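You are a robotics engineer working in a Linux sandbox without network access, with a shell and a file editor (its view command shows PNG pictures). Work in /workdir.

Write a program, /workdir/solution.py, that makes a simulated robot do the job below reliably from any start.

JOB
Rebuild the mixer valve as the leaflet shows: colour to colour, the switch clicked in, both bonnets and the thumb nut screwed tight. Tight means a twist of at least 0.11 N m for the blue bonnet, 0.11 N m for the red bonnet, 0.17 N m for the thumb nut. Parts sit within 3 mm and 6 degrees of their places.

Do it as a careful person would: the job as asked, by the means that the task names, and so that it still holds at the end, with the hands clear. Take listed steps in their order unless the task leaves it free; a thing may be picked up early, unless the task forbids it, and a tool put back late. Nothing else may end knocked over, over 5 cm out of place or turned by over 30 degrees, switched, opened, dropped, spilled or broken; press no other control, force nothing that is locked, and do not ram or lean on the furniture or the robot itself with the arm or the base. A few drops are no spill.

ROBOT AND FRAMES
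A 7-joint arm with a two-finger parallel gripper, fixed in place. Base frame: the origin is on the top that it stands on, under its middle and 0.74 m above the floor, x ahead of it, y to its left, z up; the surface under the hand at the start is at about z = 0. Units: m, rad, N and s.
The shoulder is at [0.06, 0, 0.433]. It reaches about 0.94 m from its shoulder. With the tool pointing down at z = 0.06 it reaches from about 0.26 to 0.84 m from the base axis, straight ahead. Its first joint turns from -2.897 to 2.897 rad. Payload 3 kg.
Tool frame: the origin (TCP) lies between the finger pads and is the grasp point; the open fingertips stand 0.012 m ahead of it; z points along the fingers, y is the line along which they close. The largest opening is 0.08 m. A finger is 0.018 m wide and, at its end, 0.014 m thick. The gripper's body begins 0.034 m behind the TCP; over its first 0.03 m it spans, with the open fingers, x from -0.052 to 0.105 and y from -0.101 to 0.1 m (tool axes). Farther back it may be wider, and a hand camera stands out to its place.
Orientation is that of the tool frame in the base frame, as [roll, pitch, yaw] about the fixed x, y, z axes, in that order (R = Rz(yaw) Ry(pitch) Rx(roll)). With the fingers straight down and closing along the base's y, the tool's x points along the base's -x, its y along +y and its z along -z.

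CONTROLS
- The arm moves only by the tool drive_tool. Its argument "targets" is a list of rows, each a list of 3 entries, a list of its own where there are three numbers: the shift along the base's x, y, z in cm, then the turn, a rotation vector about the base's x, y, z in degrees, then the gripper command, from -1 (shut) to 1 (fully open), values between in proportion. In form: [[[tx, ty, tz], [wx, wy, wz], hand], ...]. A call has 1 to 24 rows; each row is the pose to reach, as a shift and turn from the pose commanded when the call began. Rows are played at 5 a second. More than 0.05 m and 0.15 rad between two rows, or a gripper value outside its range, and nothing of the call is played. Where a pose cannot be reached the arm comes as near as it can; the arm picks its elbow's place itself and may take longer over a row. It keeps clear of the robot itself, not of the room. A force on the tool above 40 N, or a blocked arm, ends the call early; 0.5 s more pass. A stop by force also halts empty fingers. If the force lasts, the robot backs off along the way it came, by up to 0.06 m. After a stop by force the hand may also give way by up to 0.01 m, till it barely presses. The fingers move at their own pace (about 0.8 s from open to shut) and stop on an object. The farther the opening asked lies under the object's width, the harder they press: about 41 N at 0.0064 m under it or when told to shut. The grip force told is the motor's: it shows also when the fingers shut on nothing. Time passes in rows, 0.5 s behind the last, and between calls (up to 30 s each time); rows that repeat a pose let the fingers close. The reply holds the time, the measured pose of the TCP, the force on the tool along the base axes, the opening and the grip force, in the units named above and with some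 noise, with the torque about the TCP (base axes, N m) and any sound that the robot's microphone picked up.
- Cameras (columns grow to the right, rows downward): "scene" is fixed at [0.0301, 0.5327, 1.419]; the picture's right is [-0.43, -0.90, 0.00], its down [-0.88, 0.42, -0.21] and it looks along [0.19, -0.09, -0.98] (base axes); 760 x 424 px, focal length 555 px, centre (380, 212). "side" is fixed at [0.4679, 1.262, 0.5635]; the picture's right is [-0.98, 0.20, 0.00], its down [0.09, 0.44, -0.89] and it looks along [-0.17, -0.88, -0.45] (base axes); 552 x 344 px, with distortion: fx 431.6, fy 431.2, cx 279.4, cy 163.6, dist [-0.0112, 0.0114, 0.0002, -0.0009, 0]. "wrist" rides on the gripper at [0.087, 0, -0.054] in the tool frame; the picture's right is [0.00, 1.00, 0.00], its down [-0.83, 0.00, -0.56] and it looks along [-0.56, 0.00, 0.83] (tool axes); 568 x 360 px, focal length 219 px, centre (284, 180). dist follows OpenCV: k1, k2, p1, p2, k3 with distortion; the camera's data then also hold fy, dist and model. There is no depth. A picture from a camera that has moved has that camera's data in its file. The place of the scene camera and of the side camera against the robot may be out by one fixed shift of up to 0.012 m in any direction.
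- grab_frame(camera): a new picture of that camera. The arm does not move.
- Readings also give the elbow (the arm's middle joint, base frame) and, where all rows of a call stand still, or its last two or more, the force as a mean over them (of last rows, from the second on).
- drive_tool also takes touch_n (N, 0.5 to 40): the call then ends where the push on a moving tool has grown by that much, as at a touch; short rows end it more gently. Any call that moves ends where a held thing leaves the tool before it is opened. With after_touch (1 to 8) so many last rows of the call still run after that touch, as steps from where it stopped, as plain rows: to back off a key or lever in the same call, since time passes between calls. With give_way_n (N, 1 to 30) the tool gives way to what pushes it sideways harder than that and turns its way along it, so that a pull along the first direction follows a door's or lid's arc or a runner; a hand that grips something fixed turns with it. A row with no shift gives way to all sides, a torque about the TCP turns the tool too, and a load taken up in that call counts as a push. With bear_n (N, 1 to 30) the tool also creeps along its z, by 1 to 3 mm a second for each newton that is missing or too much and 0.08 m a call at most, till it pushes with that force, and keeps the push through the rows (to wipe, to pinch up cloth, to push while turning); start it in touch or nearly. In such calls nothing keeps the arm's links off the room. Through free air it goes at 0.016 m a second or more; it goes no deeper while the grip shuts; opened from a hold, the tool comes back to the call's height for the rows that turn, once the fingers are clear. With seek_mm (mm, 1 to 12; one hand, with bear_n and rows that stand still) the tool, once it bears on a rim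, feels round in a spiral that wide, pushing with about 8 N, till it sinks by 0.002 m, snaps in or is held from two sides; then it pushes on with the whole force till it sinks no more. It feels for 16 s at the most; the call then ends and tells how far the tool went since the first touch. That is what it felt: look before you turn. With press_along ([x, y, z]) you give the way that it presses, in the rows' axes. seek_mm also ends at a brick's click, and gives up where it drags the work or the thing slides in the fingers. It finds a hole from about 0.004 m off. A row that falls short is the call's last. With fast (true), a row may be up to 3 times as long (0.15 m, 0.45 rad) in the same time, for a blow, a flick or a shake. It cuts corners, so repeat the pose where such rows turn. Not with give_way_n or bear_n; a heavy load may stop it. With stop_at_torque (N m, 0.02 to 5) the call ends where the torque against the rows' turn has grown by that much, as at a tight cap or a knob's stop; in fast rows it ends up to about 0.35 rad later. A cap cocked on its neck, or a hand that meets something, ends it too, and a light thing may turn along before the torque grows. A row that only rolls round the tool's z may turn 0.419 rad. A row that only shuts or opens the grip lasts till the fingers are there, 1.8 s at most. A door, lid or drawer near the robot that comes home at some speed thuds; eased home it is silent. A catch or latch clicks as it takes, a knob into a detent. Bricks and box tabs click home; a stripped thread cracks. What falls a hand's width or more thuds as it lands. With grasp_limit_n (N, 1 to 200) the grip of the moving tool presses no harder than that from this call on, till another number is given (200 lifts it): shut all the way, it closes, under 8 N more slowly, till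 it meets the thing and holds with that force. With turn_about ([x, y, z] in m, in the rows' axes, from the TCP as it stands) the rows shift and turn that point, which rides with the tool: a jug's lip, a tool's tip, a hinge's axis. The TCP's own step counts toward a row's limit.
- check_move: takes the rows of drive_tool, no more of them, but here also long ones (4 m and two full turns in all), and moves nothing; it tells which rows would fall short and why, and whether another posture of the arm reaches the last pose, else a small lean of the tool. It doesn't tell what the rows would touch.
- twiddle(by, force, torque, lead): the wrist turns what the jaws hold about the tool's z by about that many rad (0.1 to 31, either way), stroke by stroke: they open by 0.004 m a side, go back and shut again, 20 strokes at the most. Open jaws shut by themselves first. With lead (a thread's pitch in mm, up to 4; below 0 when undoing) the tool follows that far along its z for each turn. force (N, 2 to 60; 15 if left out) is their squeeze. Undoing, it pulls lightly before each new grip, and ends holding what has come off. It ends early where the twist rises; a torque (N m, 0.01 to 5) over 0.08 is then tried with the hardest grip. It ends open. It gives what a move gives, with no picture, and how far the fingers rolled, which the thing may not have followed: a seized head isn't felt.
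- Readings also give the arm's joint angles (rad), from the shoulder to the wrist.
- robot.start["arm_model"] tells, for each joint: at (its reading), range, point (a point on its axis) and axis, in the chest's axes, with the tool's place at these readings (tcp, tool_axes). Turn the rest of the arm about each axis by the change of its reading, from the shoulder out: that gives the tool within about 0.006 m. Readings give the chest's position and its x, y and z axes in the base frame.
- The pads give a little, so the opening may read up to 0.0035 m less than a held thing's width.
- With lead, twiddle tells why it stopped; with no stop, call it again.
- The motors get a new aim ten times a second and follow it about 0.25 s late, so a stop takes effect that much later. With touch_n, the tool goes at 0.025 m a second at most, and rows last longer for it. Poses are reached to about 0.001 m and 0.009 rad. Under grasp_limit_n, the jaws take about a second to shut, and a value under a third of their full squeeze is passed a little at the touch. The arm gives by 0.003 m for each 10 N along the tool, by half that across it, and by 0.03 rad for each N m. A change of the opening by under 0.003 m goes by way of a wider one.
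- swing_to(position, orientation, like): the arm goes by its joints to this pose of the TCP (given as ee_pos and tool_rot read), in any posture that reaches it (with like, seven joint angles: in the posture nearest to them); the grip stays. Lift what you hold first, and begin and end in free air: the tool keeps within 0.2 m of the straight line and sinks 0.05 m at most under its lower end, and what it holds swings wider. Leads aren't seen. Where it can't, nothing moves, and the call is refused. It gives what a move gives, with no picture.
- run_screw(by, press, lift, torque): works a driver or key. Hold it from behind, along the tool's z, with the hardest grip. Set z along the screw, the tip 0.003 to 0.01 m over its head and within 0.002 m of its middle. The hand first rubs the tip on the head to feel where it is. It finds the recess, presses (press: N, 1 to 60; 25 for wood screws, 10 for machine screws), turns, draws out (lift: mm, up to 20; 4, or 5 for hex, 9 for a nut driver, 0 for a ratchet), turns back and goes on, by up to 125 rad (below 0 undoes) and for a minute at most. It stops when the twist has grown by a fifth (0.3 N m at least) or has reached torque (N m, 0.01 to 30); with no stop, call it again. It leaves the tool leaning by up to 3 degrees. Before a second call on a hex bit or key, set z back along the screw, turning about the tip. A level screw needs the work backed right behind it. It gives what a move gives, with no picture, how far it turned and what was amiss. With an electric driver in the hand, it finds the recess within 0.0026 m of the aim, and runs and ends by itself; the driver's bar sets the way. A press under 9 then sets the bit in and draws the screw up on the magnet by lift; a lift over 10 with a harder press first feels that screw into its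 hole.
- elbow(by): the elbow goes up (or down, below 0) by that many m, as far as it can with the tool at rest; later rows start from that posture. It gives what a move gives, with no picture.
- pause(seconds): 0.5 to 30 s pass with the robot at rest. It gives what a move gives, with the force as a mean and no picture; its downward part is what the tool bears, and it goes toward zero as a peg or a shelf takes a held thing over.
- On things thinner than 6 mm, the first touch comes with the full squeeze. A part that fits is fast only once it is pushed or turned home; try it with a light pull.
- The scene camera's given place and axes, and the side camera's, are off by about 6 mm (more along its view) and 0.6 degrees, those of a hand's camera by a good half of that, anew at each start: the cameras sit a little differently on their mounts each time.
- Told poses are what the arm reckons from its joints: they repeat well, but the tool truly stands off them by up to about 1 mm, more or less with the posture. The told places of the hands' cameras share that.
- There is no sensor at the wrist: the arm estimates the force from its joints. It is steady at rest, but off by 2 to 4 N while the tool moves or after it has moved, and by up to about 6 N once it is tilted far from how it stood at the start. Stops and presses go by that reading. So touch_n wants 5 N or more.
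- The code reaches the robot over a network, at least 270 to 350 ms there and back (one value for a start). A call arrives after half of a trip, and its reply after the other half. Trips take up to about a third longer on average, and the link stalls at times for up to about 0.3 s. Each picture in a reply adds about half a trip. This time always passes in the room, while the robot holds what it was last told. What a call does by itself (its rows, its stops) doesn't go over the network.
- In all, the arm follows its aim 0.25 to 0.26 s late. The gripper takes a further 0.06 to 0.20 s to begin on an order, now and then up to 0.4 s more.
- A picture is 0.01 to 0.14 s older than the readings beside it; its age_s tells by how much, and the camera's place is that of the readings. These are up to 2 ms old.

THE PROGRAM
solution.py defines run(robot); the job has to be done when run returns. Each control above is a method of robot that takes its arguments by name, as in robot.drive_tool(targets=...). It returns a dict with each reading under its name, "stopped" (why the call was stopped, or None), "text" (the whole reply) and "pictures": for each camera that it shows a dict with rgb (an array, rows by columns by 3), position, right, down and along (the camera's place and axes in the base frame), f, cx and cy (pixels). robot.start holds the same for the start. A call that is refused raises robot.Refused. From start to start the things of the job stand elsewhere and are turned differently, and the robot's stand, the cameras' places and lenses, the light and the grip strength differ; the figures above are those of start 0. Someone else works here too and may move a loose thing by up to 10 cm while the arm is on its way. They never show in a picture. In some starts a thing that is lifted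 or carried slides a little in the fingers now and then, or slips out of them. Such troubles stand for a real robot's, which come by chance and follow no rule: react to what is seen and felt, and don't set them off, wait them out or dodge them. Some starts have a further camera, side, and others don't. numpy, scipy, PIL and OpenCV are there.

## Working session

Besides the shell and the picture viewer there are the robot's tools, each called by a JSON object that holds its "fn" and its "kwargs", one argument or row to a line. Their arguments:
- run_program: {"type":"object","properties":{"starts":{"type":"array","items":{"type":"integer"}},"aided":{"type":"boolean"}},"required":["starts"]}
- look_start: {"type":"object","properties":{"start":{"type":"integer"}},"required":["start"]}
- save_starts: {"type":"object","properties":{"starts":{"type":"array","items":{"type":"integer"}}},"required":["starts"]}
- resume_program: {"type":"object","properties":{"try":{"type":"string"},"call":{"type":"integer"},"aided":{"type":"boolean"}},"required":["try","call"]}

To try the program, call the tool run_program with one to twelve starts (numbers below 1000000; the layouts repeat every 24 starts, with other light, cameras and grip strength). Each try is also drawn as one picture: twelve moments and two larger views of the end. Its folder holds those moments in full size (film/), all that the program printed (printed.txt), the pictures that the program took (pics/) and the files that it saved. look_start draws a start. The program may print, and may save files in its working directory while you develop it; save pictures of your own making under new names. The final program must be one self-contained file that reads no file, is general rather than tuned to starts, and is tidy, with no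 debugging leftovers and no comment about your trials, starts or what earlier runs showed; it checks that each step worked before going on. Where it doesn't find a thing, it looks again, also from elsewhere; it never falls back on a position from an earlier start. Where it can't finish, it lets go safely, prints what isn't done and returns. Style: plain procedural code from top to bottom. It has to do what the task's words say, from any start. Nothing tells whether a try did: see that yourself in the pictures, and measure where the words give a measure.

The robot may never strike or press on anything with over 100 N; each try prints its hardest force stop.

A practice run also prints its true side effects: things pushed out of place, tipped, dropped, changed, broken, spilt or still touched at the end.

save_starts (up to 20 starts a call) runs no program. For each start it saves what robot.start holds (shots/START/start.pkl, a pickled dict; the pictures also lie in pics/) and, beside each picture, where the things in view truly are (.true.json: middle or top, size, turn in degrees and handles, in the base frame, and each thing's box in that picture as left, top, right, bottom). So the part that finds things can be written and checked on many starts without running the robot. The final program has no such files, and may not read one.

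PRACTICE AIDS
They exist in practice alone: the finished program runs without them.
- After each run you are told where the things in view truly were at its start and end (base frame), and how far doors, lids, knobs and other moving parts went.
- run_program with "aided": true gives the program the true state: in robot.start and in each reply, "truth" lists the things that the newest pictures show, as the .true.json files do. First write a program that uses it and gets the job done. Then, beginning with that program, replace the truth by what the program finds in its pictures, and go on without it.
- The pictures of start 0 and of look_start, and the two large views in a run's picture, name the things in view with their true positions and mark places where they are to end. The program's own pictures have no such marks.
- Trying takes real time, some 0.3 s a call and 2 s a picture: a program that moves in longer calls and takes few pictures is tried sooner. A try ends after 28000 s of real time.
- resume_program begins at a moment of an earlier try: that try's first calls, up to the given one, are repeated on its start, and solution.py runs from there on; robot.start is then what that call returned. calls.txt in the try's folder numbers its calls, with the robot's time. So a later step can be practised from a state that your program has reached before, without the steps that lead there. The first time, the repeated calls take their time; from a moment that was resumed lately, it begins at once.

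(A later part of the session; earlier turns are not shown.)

```bash
cd /workdir; cat src/1_head.py src/2_arm.py
```

```text
"""Rebuild the mixer valve as its leaflet shows.

The hand camera finds the valve body, the leaflet and the loose parts by fitting their
known shapes to the edges in its pictures. Each part is then fetched, measured in the
fingers, fitted by touch and looked at again. Lengths are in mm, poses are 4 x 4 matrices.
"""
import itertools
import re
from types import SimpleNamespace

import cv2
import numpy as np
from scipy.optimize import least_squares, linear_sum_assignment
from scipy.sparse.csgraph import dijkstra
from scipy.spatial.distance import cdist
from scipy.spatial.transform import Rotation

W = SimpleNamespace()  # what is known about the robot and the bench
UP = np.array([0.0, 0.0, 1.0])


def dev(*what):  # DEV
    with open("dev.txt", "a") as f:  # DEV
        print("[%d %.0f]" % (getattr(W.robot, "n", 0), W.reply.get("time_s", 0)), *what, file=f)  # DEV


class Trouble(Exception):
    """A step did not work."""


class DeadEnd(Exception):
    """Trying again would not help."""


class NoWay(Trouble):
    """The arm can't get there, but it stands in free air."""


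# ---------------------------------------------------------------- poses

def pose(x=0.0, y=0.0, z=0.0, yaw=0.0):
    c, s = np.cos(yaw), np.sin(yaw)
    return np.array([[c, -s, 0, x], [s, c, 0, y], [0, 0, 1, z], [0, 0, 0, 1.0]])


def motion(six):
    """The pose for a shift (first three numbers) and a rotation vector (last three)."""
    T = pose(*six[:3])
    T[:3, :3] = cv2.Rodrigues(np.array(six[3:], float))[0]
    return T


def inverse(T):
    return np.linalg.inv(T)


def carry(T, points):
    return np.asarray(points) @ T[:3, :3].T + T[:3, 3]


def shifted(T, shift):
    return pose(*shift) @ T


def yaw_of(T):
    return np.arctan2(T[1, 0], T[0, 0])


def turn_between(A, B):
    return Rotation.from_matrix(B[:3, :3] @ A[:3, :3].T).as_rotvec()


def apart(A, B):
    return np.linalg.norm(A[:3, 3] - B[:3, 3])


def unit(v):
    return v / np.linalg.norm(v, axis=-1, keepdims=True)


def hand_pose(point, yaw, lean=0.0):
    """Fingers down, the camera toward yaw; a lean above 0 lifts the camera's side."""
    return pose(*point, yaw) @ np.diag([1.0, -1, -1, 1]) @ motion([0, 0, 0, 0, lean, 0])


# ---------------------------------------------------------------- shapes

def rod(radius, z0, z1, bore=0.0, x=0.0, y=0.0):
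    return ("rod", x, y, z0, z1, radius, bore)


def box(x0, x1, y0, y1, z0, z1):
    return ("box", np.array([x0, y0, z0], float), np.array([x1, y1, z1], float))


def socket(x, y, half_x, half_y, height, wall=3.0):
    x0, x1, y0, y1 = x - half_x, x + half_x, y - half_y, y + half_y
    return [box(x0 - wall, x0, y0 - wall, y1 + wall, 0, height), box(x1, x1 + wall, y0 - wall, y1 + wall, 0, height),
            box(x0, x1, y0 - wall, y0, 0, height), box(x0, x1, y1, y1 + wall, 0, height)]


# The valve's frame lies on its top face at the foot of the stud, x toward the red side.
DECK = 90.0
RING = {"red": (19.5, 0.0), "blue": (-19.5, 0.0)}
NECK = {"red": (17.0, -58.0), "blue": (-17.0, -100.1)}
SWITCH_SOCKET = (-22.0, -48.0)
TILE_SOCKET = (0.0, -133.1)
VALVE_MARKS = ([rod(14.9, 0, 7.5, 6.65, *at) for at in RING.values()]
               + [rod(13.1, 0, 10.55, 10.0, *at) for at in NECK.values()]
               + [rod(19.3, -0.1, 0.05, 0, *at) for at in NECK.values()]
               + socket(*SWITCH_SOCKET, 6.45, 14.5, 6.5) + socket(*TILE_SOCKET, 22.5, 5.5, 7.7))
VALVE_BLOCK, VALVE_STUD = [box(-38, 38, -144, 22, -30, 0)], [rod(3, 0, 54)]
VALVE_FOOT = [box(-60, 60, -48, 28, -DECK, 6 - DECK)]
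VALVE = VALVE_MARKS + VALVE_BLOCK + VALVE_STUD + VALVE_FOOT + [box(-30, 30, -30, 10, -DECK, -30), rod(17, 25 - DECK, -30, 0, 0, -110)]

# The leaflet's frame lies in the middle of its lower edge, z up the sheet, y into it.
LEAFLET_HALF, LEAFLET_HEIGHT, LEAFLET_LEAN = 215.0, 300.0, np.radians(30)
LEAFLET = [box(-LEAFLET_HALF, LEAFLET_HALF, 0, 3, 0, LEAFLET_HEIGHT)]

PLATE = [box(-187, 157, -122, 222, 68, 100), rod(135, 0, 68)]
COLUMN = [rod(78, 100, 430, 0, 60, 0), box(-95, 60, -95, 95, 100, 240), rod(35, 100, 1500, 0, -140, 172)]

SHAPES = {
    "switch": [box(-14, 14, -6, 6, 0, 22), box(-4, 4, -3.5, 3.5, 22, 23)],
    "sleeve": [rod(9.5, 0, 30, 6.7)],
    "piston": [rod(6, 0, 18)],
    "spring": [rod(5.8, 0, 18, 4.2)],
    "bonnet": [rod(16.3, 0, 8), rod(13.5, 8, 40)],
    "core": [rod(6, 0, 30)],
    "tube": [rod(8.4, 0, 32), rod(4.2, 32, 38)],
    "coil": [rod(15, 0, 32, 9)],
    "yoke": [box(-39, 39, -13, 13, 12, 17), box(-39, -36, -13, 13, 0, 12), box(36, 39, -13, 13, 0, 12),
             rod(5.2, 16.9, 17.05, 0, -19.5), rod(5.2, 16.9, 17.05, 0, 19.5), rod(3.4, 16.9, 17.05)],
    "nut": [rod(12.5, 4, 14, 3), rod(8, 0, 4)],
    "tile": [box(-22, 22, -5, 5, 0, 28)],
}

# For each part: how many there are, its look (red, blue, brightness, hollow top; see tint_of), the slack of
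# those numbers, and how clearly its outline shows.
LOOKS = {
    "switch": (1, (0.29, -0.12, -0.58, 0), (0.06, 0.1, 0.3, 1), 0.6),
    "sleeve": (2, (0.40, 0.02, -0.13, 1.65), (0.05, 0.04, 0.2, 0.4), 0.62),
    "piston": (2, (0.26, 0.09, 0.52, -0.13), (0.04, 0.04, 0.16, 0.08), 0.52),
    "spring": (2, (0.23, 0.11, 0.06, 0.33), (0.04, 0.04, 0.22, 0.2), 0.3),
    "red bonnet": (1, (1.24, 0.03, -0.34, -0.03), (0.2, 0.07, 0.25, 0.1), 0.68),
    "blue bonnet": (1, (-0.14, 0.63, -0.2, -0.03), (0.12, 0.12, 0.25, 0.1), 0.62),
    "core": (2, (0.14, 0.08, 0.02, -0.2), (0.06, 0.05, 0.3, 0.2), 0.5),
    "tube": (2, (0.42, -0.84, -0.44, -0.14), (0.08, 0.18, 0.3, 0.3), 0.6),
    "red coil": (1, (1.15, -0.02, -0.64, 1.55), (0.22, 0.07, 0.25, 0.4), 0.72),
    "blue coil": (1, (-0.11, 0.61, -0.54, 1.55), (0.12, 0.13, 0.25, 0.4), 0.68),
    "yoke": (1, (0.26, 0.13, 0.18, 0), (0.04, 0.04, 0.4, 1), 0.58),
    "nut": (1, (0.48, -0.79, -0.19, 0.8), (0.08, 0.2, 0.45, 0.45), 0.66),
    "tile": (1, (0.53, -0.08, -0.5, 0), (0.1, 0.08, 0.2, 1), 0.6),
}
MOTTLES = {"piston": (0.03, 0.06), "spring": (0.25, 0.08)}  # how mottled the top looks, and the slack
# For each kind of part: the TCP's height over its foot when it is held for fitting, and its width there.
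HOLDS = {"switch": (23.5, 12), "sleeve": (28, 19), "piston": (21, 12), "spring": (22, 12), "bonnet": (38, 27),
         "core": (33, 12), "tube": (32, 17), "coil": (30, 30), "yoke": (16, 26), "nut": (15.5, 25), "tile": (25, 10)}
# Where the outline doesn't tell which end is up: a pale patch of the part and a dark one.
MARKS = {"switch": ([box(-2.5, 2.5, -2, 2, 23, 23)], [box(-12, -7, -4, 4, 22, 22), box(7, 12, -4, 4, 22, 22)]),
         "core": ([rod(6, 26.5, 28)], [rod(6, 0.5, 2)]),
         "tile": ([box(-16, 16, y, y, 15, 22) for y in (-5, 5)], [box(-16, 16, y, y, 6, 12) for y in (-5, 5)])}
EITHER_END_UP = ("sleeve", "piston", "spring", "red coil", "blue coil")
SLIGHT = ("piston", "spring", "core")  # small and grey, so the most easily mistaken
SURE = 22.0


def kind_of(name):
    return name.split()[-1]


def shape_of(name):
    return SHAPES[kind_of(name)]


def is_round(shape):
    return shape[0][0] == "rod"


def height_of(shape):
    return skin(shape, 1e4)[:, 2].max()


def stands(T):
    return T[2, 2] > 0.9


def lies(T):
    return abs(T[2, 2]) < 0.5


def turned_round(shape, T):
    """The pose of a lying shape with its ends changed over."""
    middle = carry(T, [0, 0, height_of(shape) / 2]) * [1, 1, 0]
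    return pose(*middle, np.pi) @ shifted(T, -middle)


def resting(shape, T):
    """The pose, turned like T, in which a shape rests on the bench over the origin."""
    hull = carry(T, skin(shape, 3))
    return shifted(T, -np.r_[(hull.min(0) + hull.max(0))[:2] / 2, hull[:, 2].min()])


def rests_of(shape):
    """The ways in which a shape may rest: upright, upside down, and on each kind of side."""
    rests = [np.eye(4), resting(shape, motion([0, 0, 0, 0, np.pi, 0]))]
    for axis in np.eye(3)[int(is_round(shape)):2]:
        lying = [resting(shape, motion([0, 0, 0, *axis * (np.pi / 2 + tilt)])) for tilt in (0, 0.085)]
        rests.append(min(lying, key=lambda T: carry(T, skin(shape, 3))[:, 2].mean()))
    return rests


def finger_shape(opening):
    g = opening / 2
    right = [(9, g, g + 14, -7, 12), (10, g + 4, g + 21, -20, -7), (11, g + 11, g + 27, -34, -20)]
    return ([box(-x, x, y0, y1, z0, z1) for x, y0, y1, z0, z1 in right]
            + [box(-x, x, -y1, -y0, z0, z1) for x, y0, y1, z0, z1 in right])


PALM = [box(-21, 21, -101, 101, -60, -34), box(-27, 27, -102, 102, -105, -60), box(-52, -27, -16, 16, -82, -44),
        box(72, 104, -15, 15, -80, -49), box(27, 72, -5, 5, -92, -68), box(-36, 36, -88, 100, -138, -105)]


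def distance_to(shape, P):
    """How far the points lie outside a shape (below 0: inside); bores count as filled."""
    best = np.full(len(P), np.inf)
    for solid in shape:
        if solid[0] == "box":
            d = np.maximum(solid[1] - P, P - solid[2])
        else:
            _, x, y, z0, z1, radius, _ = solid
            d = np.c_[np.hypot(P[:, 0] - x, P[:, 1] - y) - radius, np.maximum(z0 - P[:, 2], P[:, 2] - z1)]
        best = np.minimum(best, np.linalg.norm(np.maximum(d, 0), axis=1) + np.minimum(d.max(1), 0))
    return best


def skin(shape, step):
    """Points all over the outside of a shape."""
    points = []
    for solid in shape:
        if solid[0] == "box":
            axes = [np.linspace(a, b, int((b - a) / step) + 2) for a, b in zip(solid[1], solid[2])]
            grid = np.stack(np.meshgrid(*axes), -1).reshape(-1, 3)
            points.append(grid[((grid == solid[1]) | (grid == solid[2])).any(1)])
        else:
            _, x, y, z0, z1, radius, _ = solid
            a, z = np.meshgrid(np.linspace(0, 2 * np.pi, int(6.3 * radius / step) + 7)[1:],
                               np.linspace(z0, z1, int((z1 - z0) / step) + 2))
            points.append(np.c_[x + radius * np.cos(a.ravel()), y + radius * np.sin(a.ravel()), z.ravel()])
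    return np.vstack(points)


def hidden_by(shape, P, eye, skip=0.12):
    """Which points have a solid of the shape between them and the eye."""
    D = eye - P
    D[np.abs(D) < 1e-9] = 1e-9
    hidden = np.zeros(len(P), bool)
    for solid in shape:
        if solid[0] == "box":
            a, b = (solid[1] + skip - P) / D, (solid[2] - skip - P) / D
            hidden |= np.maximum(np.minimum(a, b).max(1), 0) < np.minimum(np.maximum(a, b).min(1), 1)
            continue
        _, x, y, z0, z1, radius, bore = solid
        if z1 - z0 < 2 * skip:
            continue
        a, b = (z0 + skip - P[:, 2]) / D[:, 2], (z1 - skip - P[:, 2]) / D[:, 2]
        px, py = P[:, 0] - x, P[:, 1] - y
        dd = D[:, 0] ** 2 + D[:, 1] ** 2
        middle = -(px * D[:, 0] + py * D[:, 1]) / dd
        miss = px ** 2 + py ** 2 - middle ** 2 * dd
        outer = np.sqrt(np.maximum((radius - skip) ** 2 - miss, 0) / dd)
        inner = np.sqrt(np.maximum((bore + skip) ** 2 * (bore > 0) - miss, 0) / dd)
        enter = np.maximum(np.maximum(np.minimum(a, b), middle - outer), 0)
        leave = np.minimum(np.minimum(np.maximum(a, b), middle + outer), 1)
        hidden |= (enter < leave) & ((enter < middle - inner) | (leave > middle + inner))
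    return hidden


def edges_of(shape, eye, step):
    """Points on the rims, corners and flanks of a shape as seen from the eye, with their tangents."""
    points, tangents, lines = [], [], []
    for solid in shape:
        if solid[0] == "box":
            corners = [np.where(k, solid[2], solid[1]) for k in itertools.product((0, 1), repeat=3)]
            lines += [(corners[i], corners[i | k]) for i in range(8) for k in (1, 2, 4) if not i & k]
            continue
        _, x, y, z0, z1, radius, bore = solid
        for r, z in itertools.product((radius, bore), (z0, z1) if z1 - z0 > 0.5 else (z1,)):
            a = np.linspace(0, 2 * np.pi, int(6.3 * r / step), endpoint=False)
            points.append(np.c_[x + r * np.cos(a), y + r * np.sin(a), z + 0 * a])
            tangents.append(np.c_[-np.sin(a), np.cos(a), 0 * a])
        reach = np.hypot(eye[0] - x, eye[1] - y)
        if reach > radius:
            for a in np.arctan2(eye[1] - y, eye[0] - x) + np.arccos(radius / reach) * np.array([-1, 1]):
                foot = np.array([x + radius * np.cos(a), y + radius * np.sin(a), z0])
                lines.append((foot, foot + UP * (z1 - z0)))
    for a, b in lines:
        count = int(np.linalg.norm(b - a) / step) - 1
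        if count > 1:
            points.append(a + (b - a) * (np.arange(count)[:, None] + 1) / (count + 1))
            tangents.append(np.tile(unit(b - a), (count, 1)))
    return np.vstack(points), np.vstack(tangents)


# ---------------------------------------------------------------- the arm's model

def learn_arm(start):
    model, chest = start["arm_model"], np.array(start["chest position"])
    W.joint_zero = np.array(model["at"])
    W.joint_range = np.array(model["range"]) + [0.06, -0.06]
    W.joint_range[3, 0] = 0.52  # the elbow never straightens fully
    W.joint_points = (np.array(model["point"]) + chest) * 1000
    W.joint_axes = unit(np.array(model["axis"]))
    W.tool_zero = pose(*(np.array(model["tcp"]) + chest) * 1000)
    W.tool_zero[:3, :3] = Rotation.from_matrix(np.array(model["tool_axes"]).T).as_matrix()
    W.shoulder = W.joint_points[0]


def forward(Q):
    """Tool poses, joint places and joint axes for rows of joint angles."""
    R, t = np.tile(np.eye(3), (len(Q), 1, 1)), np.zeros((len(Q), 3))
    points, axes = [], []
    for j, (point, axis) in enumerate(zip(W.joint_points, W.joint_axes)):
        points.append(R @ point + t)
        axes.append(R @ axis)
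        K, a = np.cross(np.eye(3), axis), (Q[:, j] - W.joint_zero[j])[:, None, None]
        R = R @ (np.eye(3) + np.sin(a) * K + (1 - np.cos(a)) * (K @ K))
        t = points[-1] - R @ point
    T = np.tile(np.eye(4), (len(Q), 1, 1))
    T[:, :3, :3], T[:, :3, 3] = R, t
    return T @ W.tool_zero, np.stack(points, 1), np.stack(axes, 1)


def bearing(point):
    return np.arctan2(point[..., 1] - W.shoulder[1], point[..., 0] - W.shoulder[0])


def span(point):
    return np.hypot(point[..., 1] - W.shoulder[1], point[..., 0] - W.shoulder[0])


def postures(T, seed=None, style=(0.0, 0.0)):
    """Joint angles for tool poses, and which of the poses they reach.

    Without a seed, the style says how far the elbow is swivelled aside and the forearm turned over (-1 to 1).
    """
    T, style = np.array(T), np.broadcast_to(style, (len(T), 2))
    aside = style @ [[1.5, 0, -0.8, 0, 0.9, 0, 0], [0, 0, 0, 0, 2.2, 0, 0]]
    if seed is None:
        Q = aside + [0, 0.5, 0, 2.1, 0, 0.6, 0]
        Q[:, 0] += bearing(T[:, :3, 3])
        Q[:, 1] += 0.8 * np.abs(style[:, 0])
        roll = inverse(forward(Q)[0]) @ T
        Q[:, 6] = (np.arctan2(roll[:, 1, 0] - roll[:, 0, 1], roll[:, 0, 0] + roll[:, 1, 1]) + 3.93) % (2 * np.pi) - 3.93
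    else:
        Q = np.broadcast_to(seed, (len(T), 7)).copy()
    for step in range(45 if seed is None else 20):
        now, points, axes = forward(Q)
        turn = Rotation.from_matrix(T[:, :3, :3] @ now[:, :3, :3].transpose(0, 2, 1)).as_rotvec()
        error = np.c_[(T - now)[:, :3, 3] / 200, turn]
        J = np.concatenate([np.cross(axes, now[:, None, :3, 3] - points) / 200, axes], 2)
        back = J @ np.linalg.inv(J.transpose(0, 2, 1) @ J + 4e-4 * np.eye(6))
        ease = (aside - Q) * [0, 0, 0.5, 0, 0.05, 0, 0] * (seed is None and step < 35)
        change = ease + np.einsum("nij,nj->ni", back, error - np.einsum("nij,ni->nj", J, ease))
        change *= np.minimum(1, 0.4 / (np.abs(change).max(1, keepdims=True) + 1e-9))
        Q = np.clip(Q + change, *W.joint_range.T)
    return Q, (np.linalg.norm(error, axis=1) < 0.004) & (np.abs(Q[:, 2]) < 1.0)


def hand_points(opening):
    points = [skin(finger_shape(opening), 7), skin(PALM, 11)]
    if W.held is not None:
        points.append(carry(W.grip, skin(W.held.shape, 7)))
    return np.vstack(points)


def room_round(cloud, things, radii=0.0, enough=30.0):
    """For each row of points, or of balls with those radii, its least distance from the things."""
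    flat = cloud.reshape(-1, 3).astype(np.float32)
    radii = np.broadcast_to(radii, cloud.shape[:2]).ravel()
    low, room = flat[:, 2] - radii, np.full(len(flat), enough)
    for thing in things:
        lo, hi = bounds(thing)
        near = np.flatnonzero(low < hi[2] + enough)
        for k in (0, 1):
            near = near[np.abs(flat[near, k] - (lo[k] + hi[k]) / 2) - radii[near] < (hi[k] - lo[k]) / 2 + enough]
        if len(near):
            gap = distance_to(thing.shape, carry(inverse(thing.pose), flat[near])) - radii[near] - thing.berth
            room[near] = np.minimum(room[near], gap)
    return room.reshape(cloud.shape[:2]).min(1)


def clouds(T, points):
    return points @ T[:, :3, :3].transpose(0, 2, 1) + T[:, None, :3, 3]


def clearance(T, Q, points, things, enough=30.0):
    """For each pose, the least room between the hand or wrist and the bench, the stand or the things."""
    T = np.array(T)
    if len(T) > 200:  # in lots, to spare memory
        return np.concatenate([clearance(T[k:k + 200], Q[k:k + 200], points, things, enough) for k in range(0, len(T), 200)])
    _, joints, axes = forward(Q)
    wrist, elbow, across = joints[:, 5], joints[:, 3], axes[:, 5]
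    balls = [(T[:, :3, 3] - T[:, :3, 2] * back, 46) for back in (145, 180, 220)]
    balls += [(wrist + across * side, 62) for side in (-35, 30, 90)]
    balls += [(wrist + (elbow - wrist) * k + across * side, 62) for k, side in ((0.2, 80), (0.2, 0), (0.4, 55), (0.4, 0), (0.7, 0))]
    cloud = np.concatenate([clouds(T, points), np.stack([centre for centre, _ in balls], 1)], 1)
    radii = np.r_[np.zeros(len(points)), [radius for _, radius in balls]]
    return np.minimum((cloud[..., 2] - radii).min(1) + 4, room_round(cloud, W.stand + things, radii, enough))


def bounds(thing):
    corners = carry(thing.pose, thing.hull)
    return corners.min(0), corners.max(0)


def middle_of(thing):
    return carry(thing.pose, thing.hull.mean(0))


def make_thing(name, shape, T, berth=0.0, **more):
    """Something in the room; the hand gives it a further berth of so many mm."""
    return SimpleNamespace(name=name, shape=shape, pose=T, berth=berth, hull=skin(shape, 1e4 if berth else 6), **more)


def all_things(but=None):
    return [t for t in W.fixtures + W.fitted + W.loose if t is not but and t is not W.held]


# ---------------------------------------------------------------- moving

CARRY = 50.0  # a carried part's foot stays this far over the bench, above any other part


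def read_pose(reply):
    T = pose(*np.array(reply["ee_pos"]) * 1000)
    T[:3, :3] = Rotation.from_euler("xyz", reply["tool_rot"]).as_matrix()
    return T


def note(reply):
    """Take over the readings of a reply; tells why the call was stopped, if it was."""
    W.tool = W.aim = shifted(read_pose(reply), W.bias)
    W.joints = np.array(reply["joint angles"])
    W.width = reply["grip_width"] * 1000
    W.force = np.array(reply["contact_force"])
    W.reply = reply
    if "heard" in reply["text"] or reply["stopped"]:  # DEV
        dev("    !", reply.get("heard"), (reply["stopped"] or "")[:60])  # DEV
    for sound in re.findall("snap|pop", str(reply.get("heard"))):
        W.clicked = sound == "snap"
    if W.held is not None and (W.width < 1.5 or "left the tool" in reply["text"]):
        part, W.held = W.held, None
        part.pose = W.tool @ W.grip
        W.lost.append(part)
        dev("  slip at", carry(inverse(W.valve.pose), part.pose[:3, 3]), "after %.1f s" % (reply["time_s"] - W.taken_at))
        raise Trouble(f"the {part.name} slipped out of the fingers")
    return reply["stopped"]


def line(start, goal, step):
    """Poses on the straight way to a goal, at most step mm apart."""
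    shift, turn = (goal - start)[:3, 3], turn_between(start, goal)
    count = int(max(np.linalg.norm(shift) / step, np.linalg.norm(turn) / 0.125)) + 1
    path = np.array([motion(np.r_[0, 0, 0, turn * k / count]) @ start for k in range(1, count + 1)])
    path[:, :3, 3] = np.linspace(start[:3, 3], goal[:3, 3], count + 1)[1:]
    return list(path)


def follow(path, **more):
    """Drive the tool through poses, one a row; tells why it stopped short, if it did."""
    for poses in (path[k:k + 24] for k in range(0, len(path), 24)):
        rows = [[list((T - W.aim)[:3, 3] / 10), list(np.degrees(turn_between(W.aim, T))), W.opening / 40 - 1] for T in poses]
        if stopped := note(W.robot.drive_tool(targets=rows, **more)):
            return stopped
        if "bear_n" not in more:
            W.aim = poses[-1]
    return None


def move(goal, step=15.0, rest=0, **more):
    return follow(line(W.aim, goal, step) + [goal] * rest, **more)


def set_fingers(opening):
    W.opening = float(np.clip(opening, 0, 80))
    return move(W.aim)


def swing_is_clear(a, b, points, things, margin):
    count = int(np.abs((b - a) * [1, 1, 0.5, 0.8, 0.4, 0.4, 0.2]).sum() * 30) + 4
    Q = a + (b - a) * np.linspace(0, 1, count)[:, None]
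    T = forward(Q)[0]
    path = T[:, :3, 3]
    off_line = np.linalg.norm(path - np.linspace(path[0], path[-1], count), axis=1)
    if off_line.max() > 150 or path[:, 2].min() < min(path[0, 2], path[-1, 2]) - 35:
        return False
    room = clearance(T, Q, points, things)
    from_ends = np.abs(Q - a).max(1), np.abs(Q - b).max(1)
    needed = np.minimum(room[0] + 25 * from_ends[0], room[-1] + 25 * from_ends[1]) - 2
    return bool((room >= np.minimum(needed, margin)).all())


def stopovers(goal, points, things):
    """Postures in free air through which the arm may go to a goal, and what each costs: those above the
    direct way, then random ones round it."""
    shares, heights = np.array(list(itertools.product((0, 0.25, 0.5, 0.75, 1), (150, 200, 260, 350)))).T
    Q = W.joints + np.outer(shares, goal - W.joints)
    T = forward(Q)[0]
    out = np.clip(span(T[:, :3, 3]), 150 + heights * 0.5, 820 - heights * 0.3)
    T[:, :2, 3] = W.shoulder[:2] + unit(T[:, :2, 3] - W.shoulder[:2]) * out[:, None]
    T[:, 2, 3] = np.maximum(T[:, 2, 3], heights)
    chance = np.random.default_rng(len(W.failed))
    strays = W.joints + np.outer(chance.uniform(-0.4, 1.4, 200).clip(0, 1), goal - W.joints)
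    strays += chance.normal([0, -0.2, 0, -0.2, 0, 0, 0], 0.4, (200, 7)) * chance.uniform(0.2, 1.2, (200, 1))
    Q = np.vstack([postures(T, Q)[0], strays.clip(*W.joint_range.T)])
    T = forward(Q)[0]
    usable = (T[:, 2, 2] < -0.3) & (T[:, 2, 3] < 500) & (clearance(T, Q, points, things) > 18)
    return Q[usable], np.where(np.arange(len(Q)) < len(shares), 1.0, 2.5)[usable]


def plan_swings(goal):
    """Joint angles to pass on the way to a posture, with room all along."""
    points, things = hand_points(max(W.opening, W.width)), all_things()
    if swing_is_clear(W.joints, goal, points, things, 18):
        return [goal]
    vias, tolls = stopovers(goal, points, things)
    nodes, clear = np.vstack([goal, vias, W.joints]), set()
    cost = cdist(nodes, nodes) + np.r_[1, tolls, 1]
    for _ in range(300):
        onward, route = dijkstra(cost, indices=0, return_predecessors=True)[1], [len(nodes) - 1]
        while route[-1] > 0:
            route.append(onward[route[-1]])
        if route[-1] < 0:
            break
        for i, j in itertools.pairwise(route):
            if (i, j) not in clear and not swing_is_clear(nodes[i], nodes[j], points, things, 18):
                cost[i, j] = cost[j, i] = np.inf
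                break
            clear.add((i, j))
        else:
            return list(nodes[route[1:]])
    raise NoWay("no clear way for the arm")


def swing(joints, goal=None, splits=4):
    """Swing to a posture, or to a pose near that posture's; a swing that is refused is made in halves."""
    T = forward(joints[None])[0][0] if goal is None else goal
    try:
        stopped = note(W.robot.swing_to(position=list((T[:3, 3] - W.bias) / 1000), like=list(joints),
                                        orientation=list(Rotation.from_matrix(T[:3, :3]).as_euler("xyz"))))
    except W.robot.Refused as refusal:
        dev("  refused", splits, W.joints, joints)
        if not splits:
            raise NoWay(f"the arm can't swing there: {refusal}")
        swing((W.joints + joints) / 2, None, splits - 1)
        return swing(joints, goal, splits - 1)
    if stopped:
        raise Trouble(f"the arm stopped on its way: {stopped}")


def travel(goal, joints):
    """Swing the arm round everything to a pose in free air."""
    for stopover in plan_swings(joints)[:-1]:
        swing(stopover)
    swing(joints, goal)


def low_way(start, joints, goal, goal_joints):
    """Poses that take the held part from start to goal no higher than it must go to clear everything, or None."""
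    count = int(max(apart(start, goal) / 20, np.abs(goal_joints - joints).max() / 0.11)) + 2
    Q = np.linspace(joints, goal_joints, count)
    T = forward(Q)[0]
    T[:, :3, 3] += np.linspace((start - T[0])[:3, 3], (goal - T[-1])[:3, 3], count)
    points, things = hand_points(W.width), all_things()
    ends = clearance([start, goal], Q[[0, -1]], points, things)
    needed = np.minimum(14, np.minimum(ends[0] + 3 * np.arange(count), ends[1] + 3 * np.arange(count)[::-1]) - 1)
    T[1:-1, 2, 3] += CARRY - clouds(T[1:-1] @ W.grip, W.held.hull)[..., 2].min(1)
    for _ in range(30):
        z = T[:, 2, 3]
        T[:, 2, 3] = np.minimum(np.maximum.accumulate(z), np.maximum.accumulate(z[::-1])[::-1])
        Q, reached = postures(T, Q)
        blocked = clearance(T, Q, points, things) < needed
        if not blocked.any():
            break
        T[blocked, 2, 3] += 10
    z = np.pad(T[:, 2, 3], 1, "edge")
    T[:, 2, 3] = np.max([z[:-2], z[1:-1], z[2:]], 0)
    Q, reached = postures(T, Q)
    if reached.all() and np.abs(Q[:, 4]).max() < 1.8 and (clearance(T, Q, points, things) >= needed - 2).all():
        return [start, *T, goal]
    return None


def carry_to(goal, joints):
    """Lift the held part and take it to a pose in free air, low and gently so that a fall would be a small one."""
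    start = shifted(W.aim, W.way_out)
    corners = low_way(start, postures([start], W.joints)[0][0], goal, joints)
    dev("  carry", corners and np.array(corners)[:, 2, 3].round())
    path = line(W.aim, start, 15)
    for T in corners or []:
        if apart(path[-1], T) > 6 or np.linalg.norm(turn_between(path[-1], T)) > 0.04 or T is goal:
            path += line(path[-1], T, 26)
    W.way_out = np.zeros(3)
    if stopped := follow(path):
        raise Trouble(f"the arm stopped on its way: {stopped}")
    dev("  carried", (W.tool - goal)[:3, 3], W.joints - joints)
    if corners is None or apart(W.tool, goal) > 4 or np.linalg.norm(turn_between(W.tool, goal)) > 0.04:
        travel(goal, joints)
```

```bash
cd /workdir; cat src/3_see.py src/4_room.py
```

```text
# ---------------------------------------------------------------- pictures

MOUNT = np.array([[0, -0.8269, -0.5623, 86.6], [1, 0, 0, 0], [0, -0.5623, 0.8269, -53.6], [0, 0, 0, 1]])
LEVER = 100.0  # turns enter the fits in hundredths of a radian, which moves things about as much as 1 mm


def edge_map(rgb, grain):
    """For each pixel the doubled angle of the edge there, as a vector of length 0 (no edge) to 1 (a clear one)."""
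    gx, gy = (cv2.Sobel(rgb, -1, *axis) / 8 for axis in ((1, 0), (0, 1)))
    energy = (gx * gx + gy * gy).sum(2) + (2.5 * grain) ** 2 + (0.09 * np.minimum(rgb.mean(2), 140)) ** 2
    return cv2.GaussianBlur(np.dstack([(gx * gx - gy * gy).sum(2), 2 * (gx * gy).sum(2)]) / energy[..., None], (0, 0), 0.6)


def make_view(picture, on_hand=True):
    told = pose(*np.array(picture["position"]) * 1000)
    told[:3, :3] = Rotation.from_matrix(np.c_[picture["right"], picture["down"], picture["along"]]).as_matrix()
    rgb = cv2.GaussianBlur(np.asarray(picture["rgb"], np.float32), (0, 0), 0.5)
    grain = np.median(np.linalg.norm(rgb[:, 2:] - rgb[:, :-2], axis=2)) / 2
    return SimpleNamespace(rgb=rgb, edges=edge_map(rgb, grain), unknown=np.ones_like(rgb[..., 0]), grain=grain, on_hand=on_hand,
                           told=told, tool=told @ inverse(MOUNT), width=W.width,
                           f=picture["f"], centre=np.array([picture["cx"], picture["cy"]]) - 0.5)


def look():
    """Take a picture with the hand camera, whose told place is the steadiest measure of the tool's."""
    reply = W.robot.grab_frame(camera="wrist")
    W.view = make_view(reply["pictures"]["wrist"])
    W.tool = W.aim = W.view.tool
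    W.bias = 0.6 * W.bias + 0.4 * (W.tool - read_pose(W.reply))[:3, 3]
    W.view.read = read_pose(W.reply)  # DEV
    if hasattr(W.robot, "saw"):  # DEV
        W.robot.saw(W, reply)  # DEV
    return W.view


def camera_of(view):
    return view.told @ W.mount_error if view.on_hand else view.told


def project(view, points, frame=np.eye(4)):
    """Pixels of points that are given in some frame."""
    q = carry(inverse(camera_of(view)) @ frame, points)
    return q[..., :2] / np.maximum(q[..., 2:], 1.0) * view.f + view.centre


def on_level(view, pixels, z):
    camera = camera_of(view)
    pixels = np.atleast_2d(pixels)
    rays = np.c_[(pixels - view.centre) / view.f, np.ones(len(pixels))] @ camera[:3, :3].T
    return camera[:3, 3] + rays * (z - camera[2, 3]) / np.minimum(rays[:, 2:], -1e-3)


def in_picture(view, pixels, border=3):
    height, width = view.rgb.shape[:2]
    return (pixels >= border).all(-1) & (pixels < np.array([width, height]) - border - 1).all(-1)


def sample(image, pixels, how=cv2.INTER_LINEAR):
    """Image values at a two-dimensional array of pixels; 0 outside."""
    pixels = np.ascontiguousarray(pixels, np.float32)
    return np.concatenate([cv2.remap(image, pixels[i:i + 30000], None, how) for i in range(0, len(pixels), 30000)])


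def out_of_sight(view, points, things):
    """Which points of the room are behind the fingers or behind one of the things."""
    eye = camera_of(view)[:3, 3]
    hidden = ~in_picture(view, project(view, points))
    screens = [(thing.shape, thing.pose, 0.12) for thing in things if overlaps(thing, points, eye)]
    for shape, T, skip in screens + [(finger_shape(view.width), view.tool, -0.5)] * view.on_hand:
        back = inverse(T)
        hidden |= hidden_by(shape, carry(back, points), carry(back, eye), skip)
    return hidden


def overlaps(thing, points, eye):
    """Whether a thing may stand between the eye and the points."""
    lo, hi = bounds(thing)
    share = np.clip((hi[2] - points[:, 2]) / (eye[2] - points[:, 2]), 0, 1)[:, None]
    swept = np.vstack([points, points + (eye - points) * share])
    return bool((swept > lo).any(0).all() and (swept < hi).any(0).all())


def colours(view):
    """Maps from 0 to 1 of how red, blue, pale and bench-green each pixel is."""
    r, g, b = (view.rgb[..., k] for k in range(3))
    top = view.rgb.max(2) + 12
    pale = np.clip((view.rgb.min(2) / top - 0.5) * 6, 0, 1) * np.clip((r / (g + 1) - 0.85) * 10, 0, 1)
    return SimpleNamespace(red=np.clip((r - g) / top * 5 - 1.2, 0, 1), blue=np.clip(((b - r) * 0.5 + (b - g)) / top * 4 - 0.8, 0, 1),
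                           pale=pale * np.clip(top / np.percentile(top, 98) * 4 - 1.2, 0, 1),
                           green=np.clip((g - r) / top * 8, 0, 1) * (g > b * 0.9))


# ---------------------------------------------------------------- fitting shapes to edges

def seen_edges(view, shape, T, things, step, screens=()):
    """The edge points of a shape at a pose that a view shows, and the directions across them in the picture."""
    eye = carry(inverse(T), camera_of(view)[:3, 3])
    points, tangents = edges_of(shape, eye, step)
    keep = ~hidden_by(list(shape) + list(screens), points, eye)
    keep[keep] = ~out_of_sight(view, carry(T, points[keep]), things)
    points, tangents = points[keep], tangents[keep]
    along = unit(project(view, points + tangents * 0.1, T) - project(view, points, T) + 1e-9)
    return points, along[:, ::-1] * [-1, 1]


def contrast_across(view, pixels, normals, reach):
    """Offsets across the edges, and the change of colour at each offset."""
    offsets = np.arange(-reach - 1, reach + 1.01, 0.25)
    line = pixels[:, None] + normals[:, None] * offsets[:, None]
    aside = (normals[:, ::-1] * [-0.8, 0.8])[:, None]
    profile = sum(sample(view.rgb, line + k * aside, cv2.INTER_CUBIC) for k in (-1, 0, 1)) / 3
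    return offsets[2:-2], np.linalg.norm(profile[:, 4:] - profile[:, :-4], axis=2)


def find_edges(view, pixels, normals, reach):
    """The nearest clear edge across each pixel, and how sure it is (0 to 1)."""
    offsets, change = contrast_across(view, pixels, normals, reach)
    peaks = change[:, 1:-1] * ((change[:, 1:-1] >= change[:, 2:]) & (change[:, 1:-1] > change[:, :-2]))
    sure = peaks ** 2 / (peaks ** 2 + (4 * view.grain) ** 2)
    best = (sure * peaks ** 0.3 * np.exp(-0.5 * (offsets[1:-1] / reach) ** 2)).argmax(1)
    rows = np.arange(len(pixels))
    a, b, c = (change[rows, best + k] for k in range(3))
    found = offsets[best + 1] + 0.125 * np.clip((a - c) / np.minimum(a - 2 * b + c, -1e-6), -1, 1)
    return pixels + normals * found[:, None], sure[rows, best]


def fit(views, shape, place, spread, things, reaches=(3, 2, 1.3, 1), step=1.5, screens=(), first=None):
    """Adjust numbers, each about 0 within its spread, till place(numbers, view) lays the shape on the edges.

    Returns the numbers and the share of the shape's outline that the pictures bear out.
    """
    x = np.zeros(len(spread)) if first is None else np.array(first, float)
    prior, match = np.diag(0.6 / np.square(spread)), 0.0
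    for reach in reaches:
        found = []
        for view in views:
            points, normals = seen_edges(view, shape, place(x, view), things, step, screens)
            if len(points) > 5:
                found.append((view, points, normals, *find_edges(view, project(view, points, place(x, view)), normals, reach)))
        if not found:
            return x, 0.0

        def misfit(y):
            return np.concatenate([((project(v, p, place(y, v)) - e) * n).sum(1) for v, p, n, e, _ in found])

        sure = np.concatenate([f[4] for f in found])
        error = misfit(x)
        J = np.stack([(misfit(x + 0.01 * e) - error) / 0.01 for e in np.eye(len(x))], 1)
        for _ in range(3):
            weight = sure / (1 + (error / (0.35 * reach)) ** 2)
            change = -np.linalg.solve(J.T @ (J * weight[:, None]) + prior, J.T @ (weight * error) + prior @ x)
            x, error = x + change, error + J @ change
        match = float(np.mean(sure * np.exp(-0.5 * (error / 0.6) ** 2)))
    return x, match


def nudge(x, which):
    """The small motion whose numbers (0 to 2 shifts, 3 to 5 turns) are those named in which."""
    six = np.zeros(6)
    six[list(which)] = x
    return motion(six / [1, 1, 1, LEVER, LEVER, LEVER])


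# ---------------------------------------------------------------- finding the valve and the leaflet

def spot_valve(view, around, half):
    """The best place for the body's four coloured rings in a picture, and a score from 0 to 1."""
    cell = 2.0
    ticks = np.arange(-half, half, cell)
    grid = np.stack(np.meshgrid(ticks + around[0], ticks + around[1], [DECK + 3]), -1)[:, :, 0]
    pixels, tint = project(view, grid), colours(view)
    r = np.hypot(*np.mgrid[-11:12, -11:12]) * cell
    maps = {}
    for colour, (part, inner, outer) in itertools.product(("red", "blue"), (("ring", 8, 14), ("neck", 14, 19))):
        band, core = (r >= inner) & (r <= outer), r < inner - 3
        maps[colour, part] = cv2.filter2D(sample(getattr(tint, colour), pixels), -1, band / band.sum() - 0.3 * core / core.sum())
    pale = cv2.blur(sample(tint.pale, pixels), (5, 5))
    ring = maps["red", "ring"]
    rows, columns = np.nonzero((ring > 0.15) & (ring > cv2.dilate(ring, np.ones((7, 7))) - 0.15))
    if not len(rows):
        return np.eye(4), 0.0
    yaws = np.radians(np.arange(0, 360, 1.5))
    c, s = np.cos(yaws), np.sin(yaws)

    def at(image, x, y):
        dx, dy = (x - RING["red"][0]) / cell, y / cell
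        return np.maximum(sample(image, np.stack([columns[:, None] + c * dx - s * dy, rows[:, None] + s * dx + c * dy], -1)), 0)

    score = np.mean([at(pale, x, y) for x, y in ((20, -100), (20, -115), (0, -27), (25, -27), (-22, -73))], 0) + 0.05
    for colour in RING:
        score = score * at(maps[colour, "ring"], *RING[colour]) * at(maps[colour, "neck"], *NECK[colour])
    i, k = np.unravel_index(score.argmax(), score.shape)
    return pose(*grid[rows[i], columns[i], :2], DECK, yaws[k]) @ pose(-RING["red"][0]), float(score.max() ** 0.2)


def leaflet_pose(x, y, yaw):
    return pose(x, y, 0, yaw) @ motion([0, 0, 0, -LEAFLET_LEAN, 0, 0])


def spot_leaflet(views):
    """The place at which the leaflet's rim is palest against what lies round it."""
    across, up = np.linspace(-1, 1, 9) * (LEAFLET_HALF - 20), np.linspace(20, LEAFLET_HEIGHT - 20, 6)
    rim = np.array([(x, 0, z) for x in across for z in (0, LEAFLET_HEIGHT)] + [(k * LEAFLET_HALF, 0, z) for k in (-1, 1) for z in up])
    outward = np.array([(0, 0, k) for _ in across for k in (-1, 1)] + [(k, 0, 0) for k in (-1, 1) for _ in up])
    pales = [cv2.blur(colours(view).pale, (3, 3)) for view in views]
    best, score = np.r_[W.valve.pose[:2, 3], yaw_of(W.valve.pose)], 0.0
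    for half, cell, half_turn, turn in ((420, 24, 1.0, 0.1), (36, 8, 0.15, 0.03), (10, 2.5, 0.04, 0.01)):
        ticks = np.arange(-half, half + 1, cell)
        shifts = np.stack(np.meshgrid(ticks + best[0], ticks + best[1], [0]), -1).reshape(-1, 1, 3)
        found = []
        for yaw in best[2] + np.arange(-half_turn, half_turn + 1e-6, turn):
            inside, outside = (carry(leaflet_pose(0, 0, yaw), rim + k * outward * cell * 1.2) + shifts for k in (-1, 1))
            total = 0
            for view, pale in zip(views, pales):
                a, b = project(view, inside), project(view, outside)
                total = total + ((sample(pale, a) - sample(pale, b)) * in_picture(view, a) * in_picture(view, b)).mean(1)
            found.append((total.max() / len(views), *shifts[total.argmax(), 0, :2], yaw))
        score, *best = max(found)
    return leaflet_pose(*best), score


def aim(point, yaw, lean, distance, ray=(0.0, -0.15)):
    """The tool pose from which the hand camera has a point at that distance, along a ray of its picture."""
    T = hand_pose((0, 0, 0), yaw, lean)
    return shifted(T, point - carry(T @ MOUNT, unit(np.r_[ray, 1]) * distance))


def look_from(choices):
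    """Take a picture from the first of the poses that the arm can get to."""
    Q, reached = postures(choices)
    free = clearance(choices, Q, hand_points(W.opening), all_things()) > 15
    for T, q in zip(np.array(choices)[reached & free], Q[reached & free]):
        try:
            travel(T, q)
        except NoWay:
            continue
        return look()
    raise NoWay("no place to look from")


def place_leaflet(views):
    T, score = spot_leaflet(views)
    if score < 0.06:
        return False
    behind = carry(inverse(W.valve.pose) @ T, skin(LEAFLET, 1e4))[:, 1].max() + 30
    W.leaflet = make_thing("leaflet", LEAFLET, T, 6)
    W.fixtures = [W.valve, W.leaflet, make_thing("wall", [box(-900, 900, behind, behind + 300, -90, 900)], W.valve.pose, 5)]
    return True


def bench_tint(view):
    logs = np.log(view.rgb[colours(view).green > 0.7] + 4)
    return np.median(logs[:, [0, 2]] - logs[:, 1:2], 0)


def look_down_on_valve():
    """A picture from above that shows the body where it is thought to be, or None; glare may spoil any one picture."""
    middle, facing = carry(W.valve.pose, [0, -60, 0]), yaw_of(W.valve.pose) - np.pi / 2
    for ray in ((0, -0.45), (0.4, -0.25), (-0.4, -0.25)):
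        view = look_from([aim(middle, facing + turn, 0.1, 330, ray) for turn in (0, 0.5, -0.5, 1, -1)])
        T, score = spot_valve(view, middle, 160)
        if score > 0.3:
            W.valve.pose, W.bench_tint = T, bench_tint(view)
            return view
    return None


def find_valve():
    """Find the body and the leaflet roughly, in the start's pictures or else by looking round from high up."""
    views = [make_view(picture, name == "wrist") for name, picture in W.robot.start["pictures"].items()]
    for heading in (0.0, 0.8, -0.8, 1.6, -1.6, 0.0):
        T, score = max((spot_valve(view, (400, 0), 750) for view in views), key=lambda found: found[1])
        if score > 0.25:
            W.valve = make_thing("valve", VALVE, T)
            W.fixtures = [W.valve]
            place_leaflet(views)
            if (view := look_down_on_valve()) and place_leaflet([view, views[0]]):
                return view
        above = W.shoulder * [1, 1, 0] + carry(pose(yaw=heading), [420, 0, 400])
        views = [look_from([hand_pose(above, heading + np.pi, 0.4)]),
                 make_view(W.robot.grab_frame(camera="scene")["pictures"]["scene"], False)]
    raise DeadEnd("the valve body and its leaflet are not to be seen")


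def measure_valve():
    """Look at the body from all round, to learn its exact place and how the hand camera truly sits."""
    views = [find_valve()]
    middle = carry(W.valve.pose, [0, -60, 0])
    for turn, lean, distance, ray in ((-1.6, 0, 185, (0.3, -0.2)), (-1.2, 0.5, 190, (-0.25, -0.1)), (0, 0, 180, (-0.3, -0.2)),
                                      (1.5, 0, 175, (0, -0.1)), (2.1, 0.45, 200, (0.2, 0)), (3.0, 0, 185, (0.1, -0.3))):
        yaw = bearing(middle) + np.pi + turn
        views.append(look_from([aim(middle, yaw, lean * k, distance + more, ray) for k, more in ((1, 0), (1, 30), (0.5, 50), (0, 90))]))
    calibrate(views[1:])
    return views


def calibrate(views):
    """Settle the body's pose and the camera's mounting together, on pictures from different sides."""
    def place(x, view):
        camera = camera_of(view)
        return camera @ inverse(nudge(x[4:], range(6))) @ inverse(camera) @ W.valve.pose @ nudge(x[:4], (0, 1, 2, 5))

    marks = np.array([(*at, 3) for at in (*RING.values(), *NECK.values())])
    spotted = [project(view, marks, spot_valve(view, carry(W.valve.pose, [0, -60, 0]), 130)[0]) for view in views]
    spread = np.array([10, 10, 1, 5, 3, 3, 5, 0.5, 0.5, 0.5])
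    first = least_squares(lambda x: np.r_[np.ravel([project(v, marks, place(x, v)) for v in views]) - np.ravel(spotted), x / spread],
                          np.zeros(10), loss="soft_l1").x
    x, match = fit(views, VALVE_MARKS + VALVE_BLOCK, place, spread, [], (3, 2, 1.5, 1, 1), 2.0, VALVE_STUD, first)
    W.valve.pose = W.valve.pose @ nudge(x[:4], (0, 1, 2, 5))
    W.mount_error = W.mount_error @ nudge(x[4:], range(6))
    dev("valve", W.valve.pose[:3, 3].round(2), np.degrees(yaw_of(W.valve.pose)).round(2), first[4:].round(2), x[4:].round(2), match)
    if match < 0.25:
        raise Trouble("the valve body does not fit its pictures")
```

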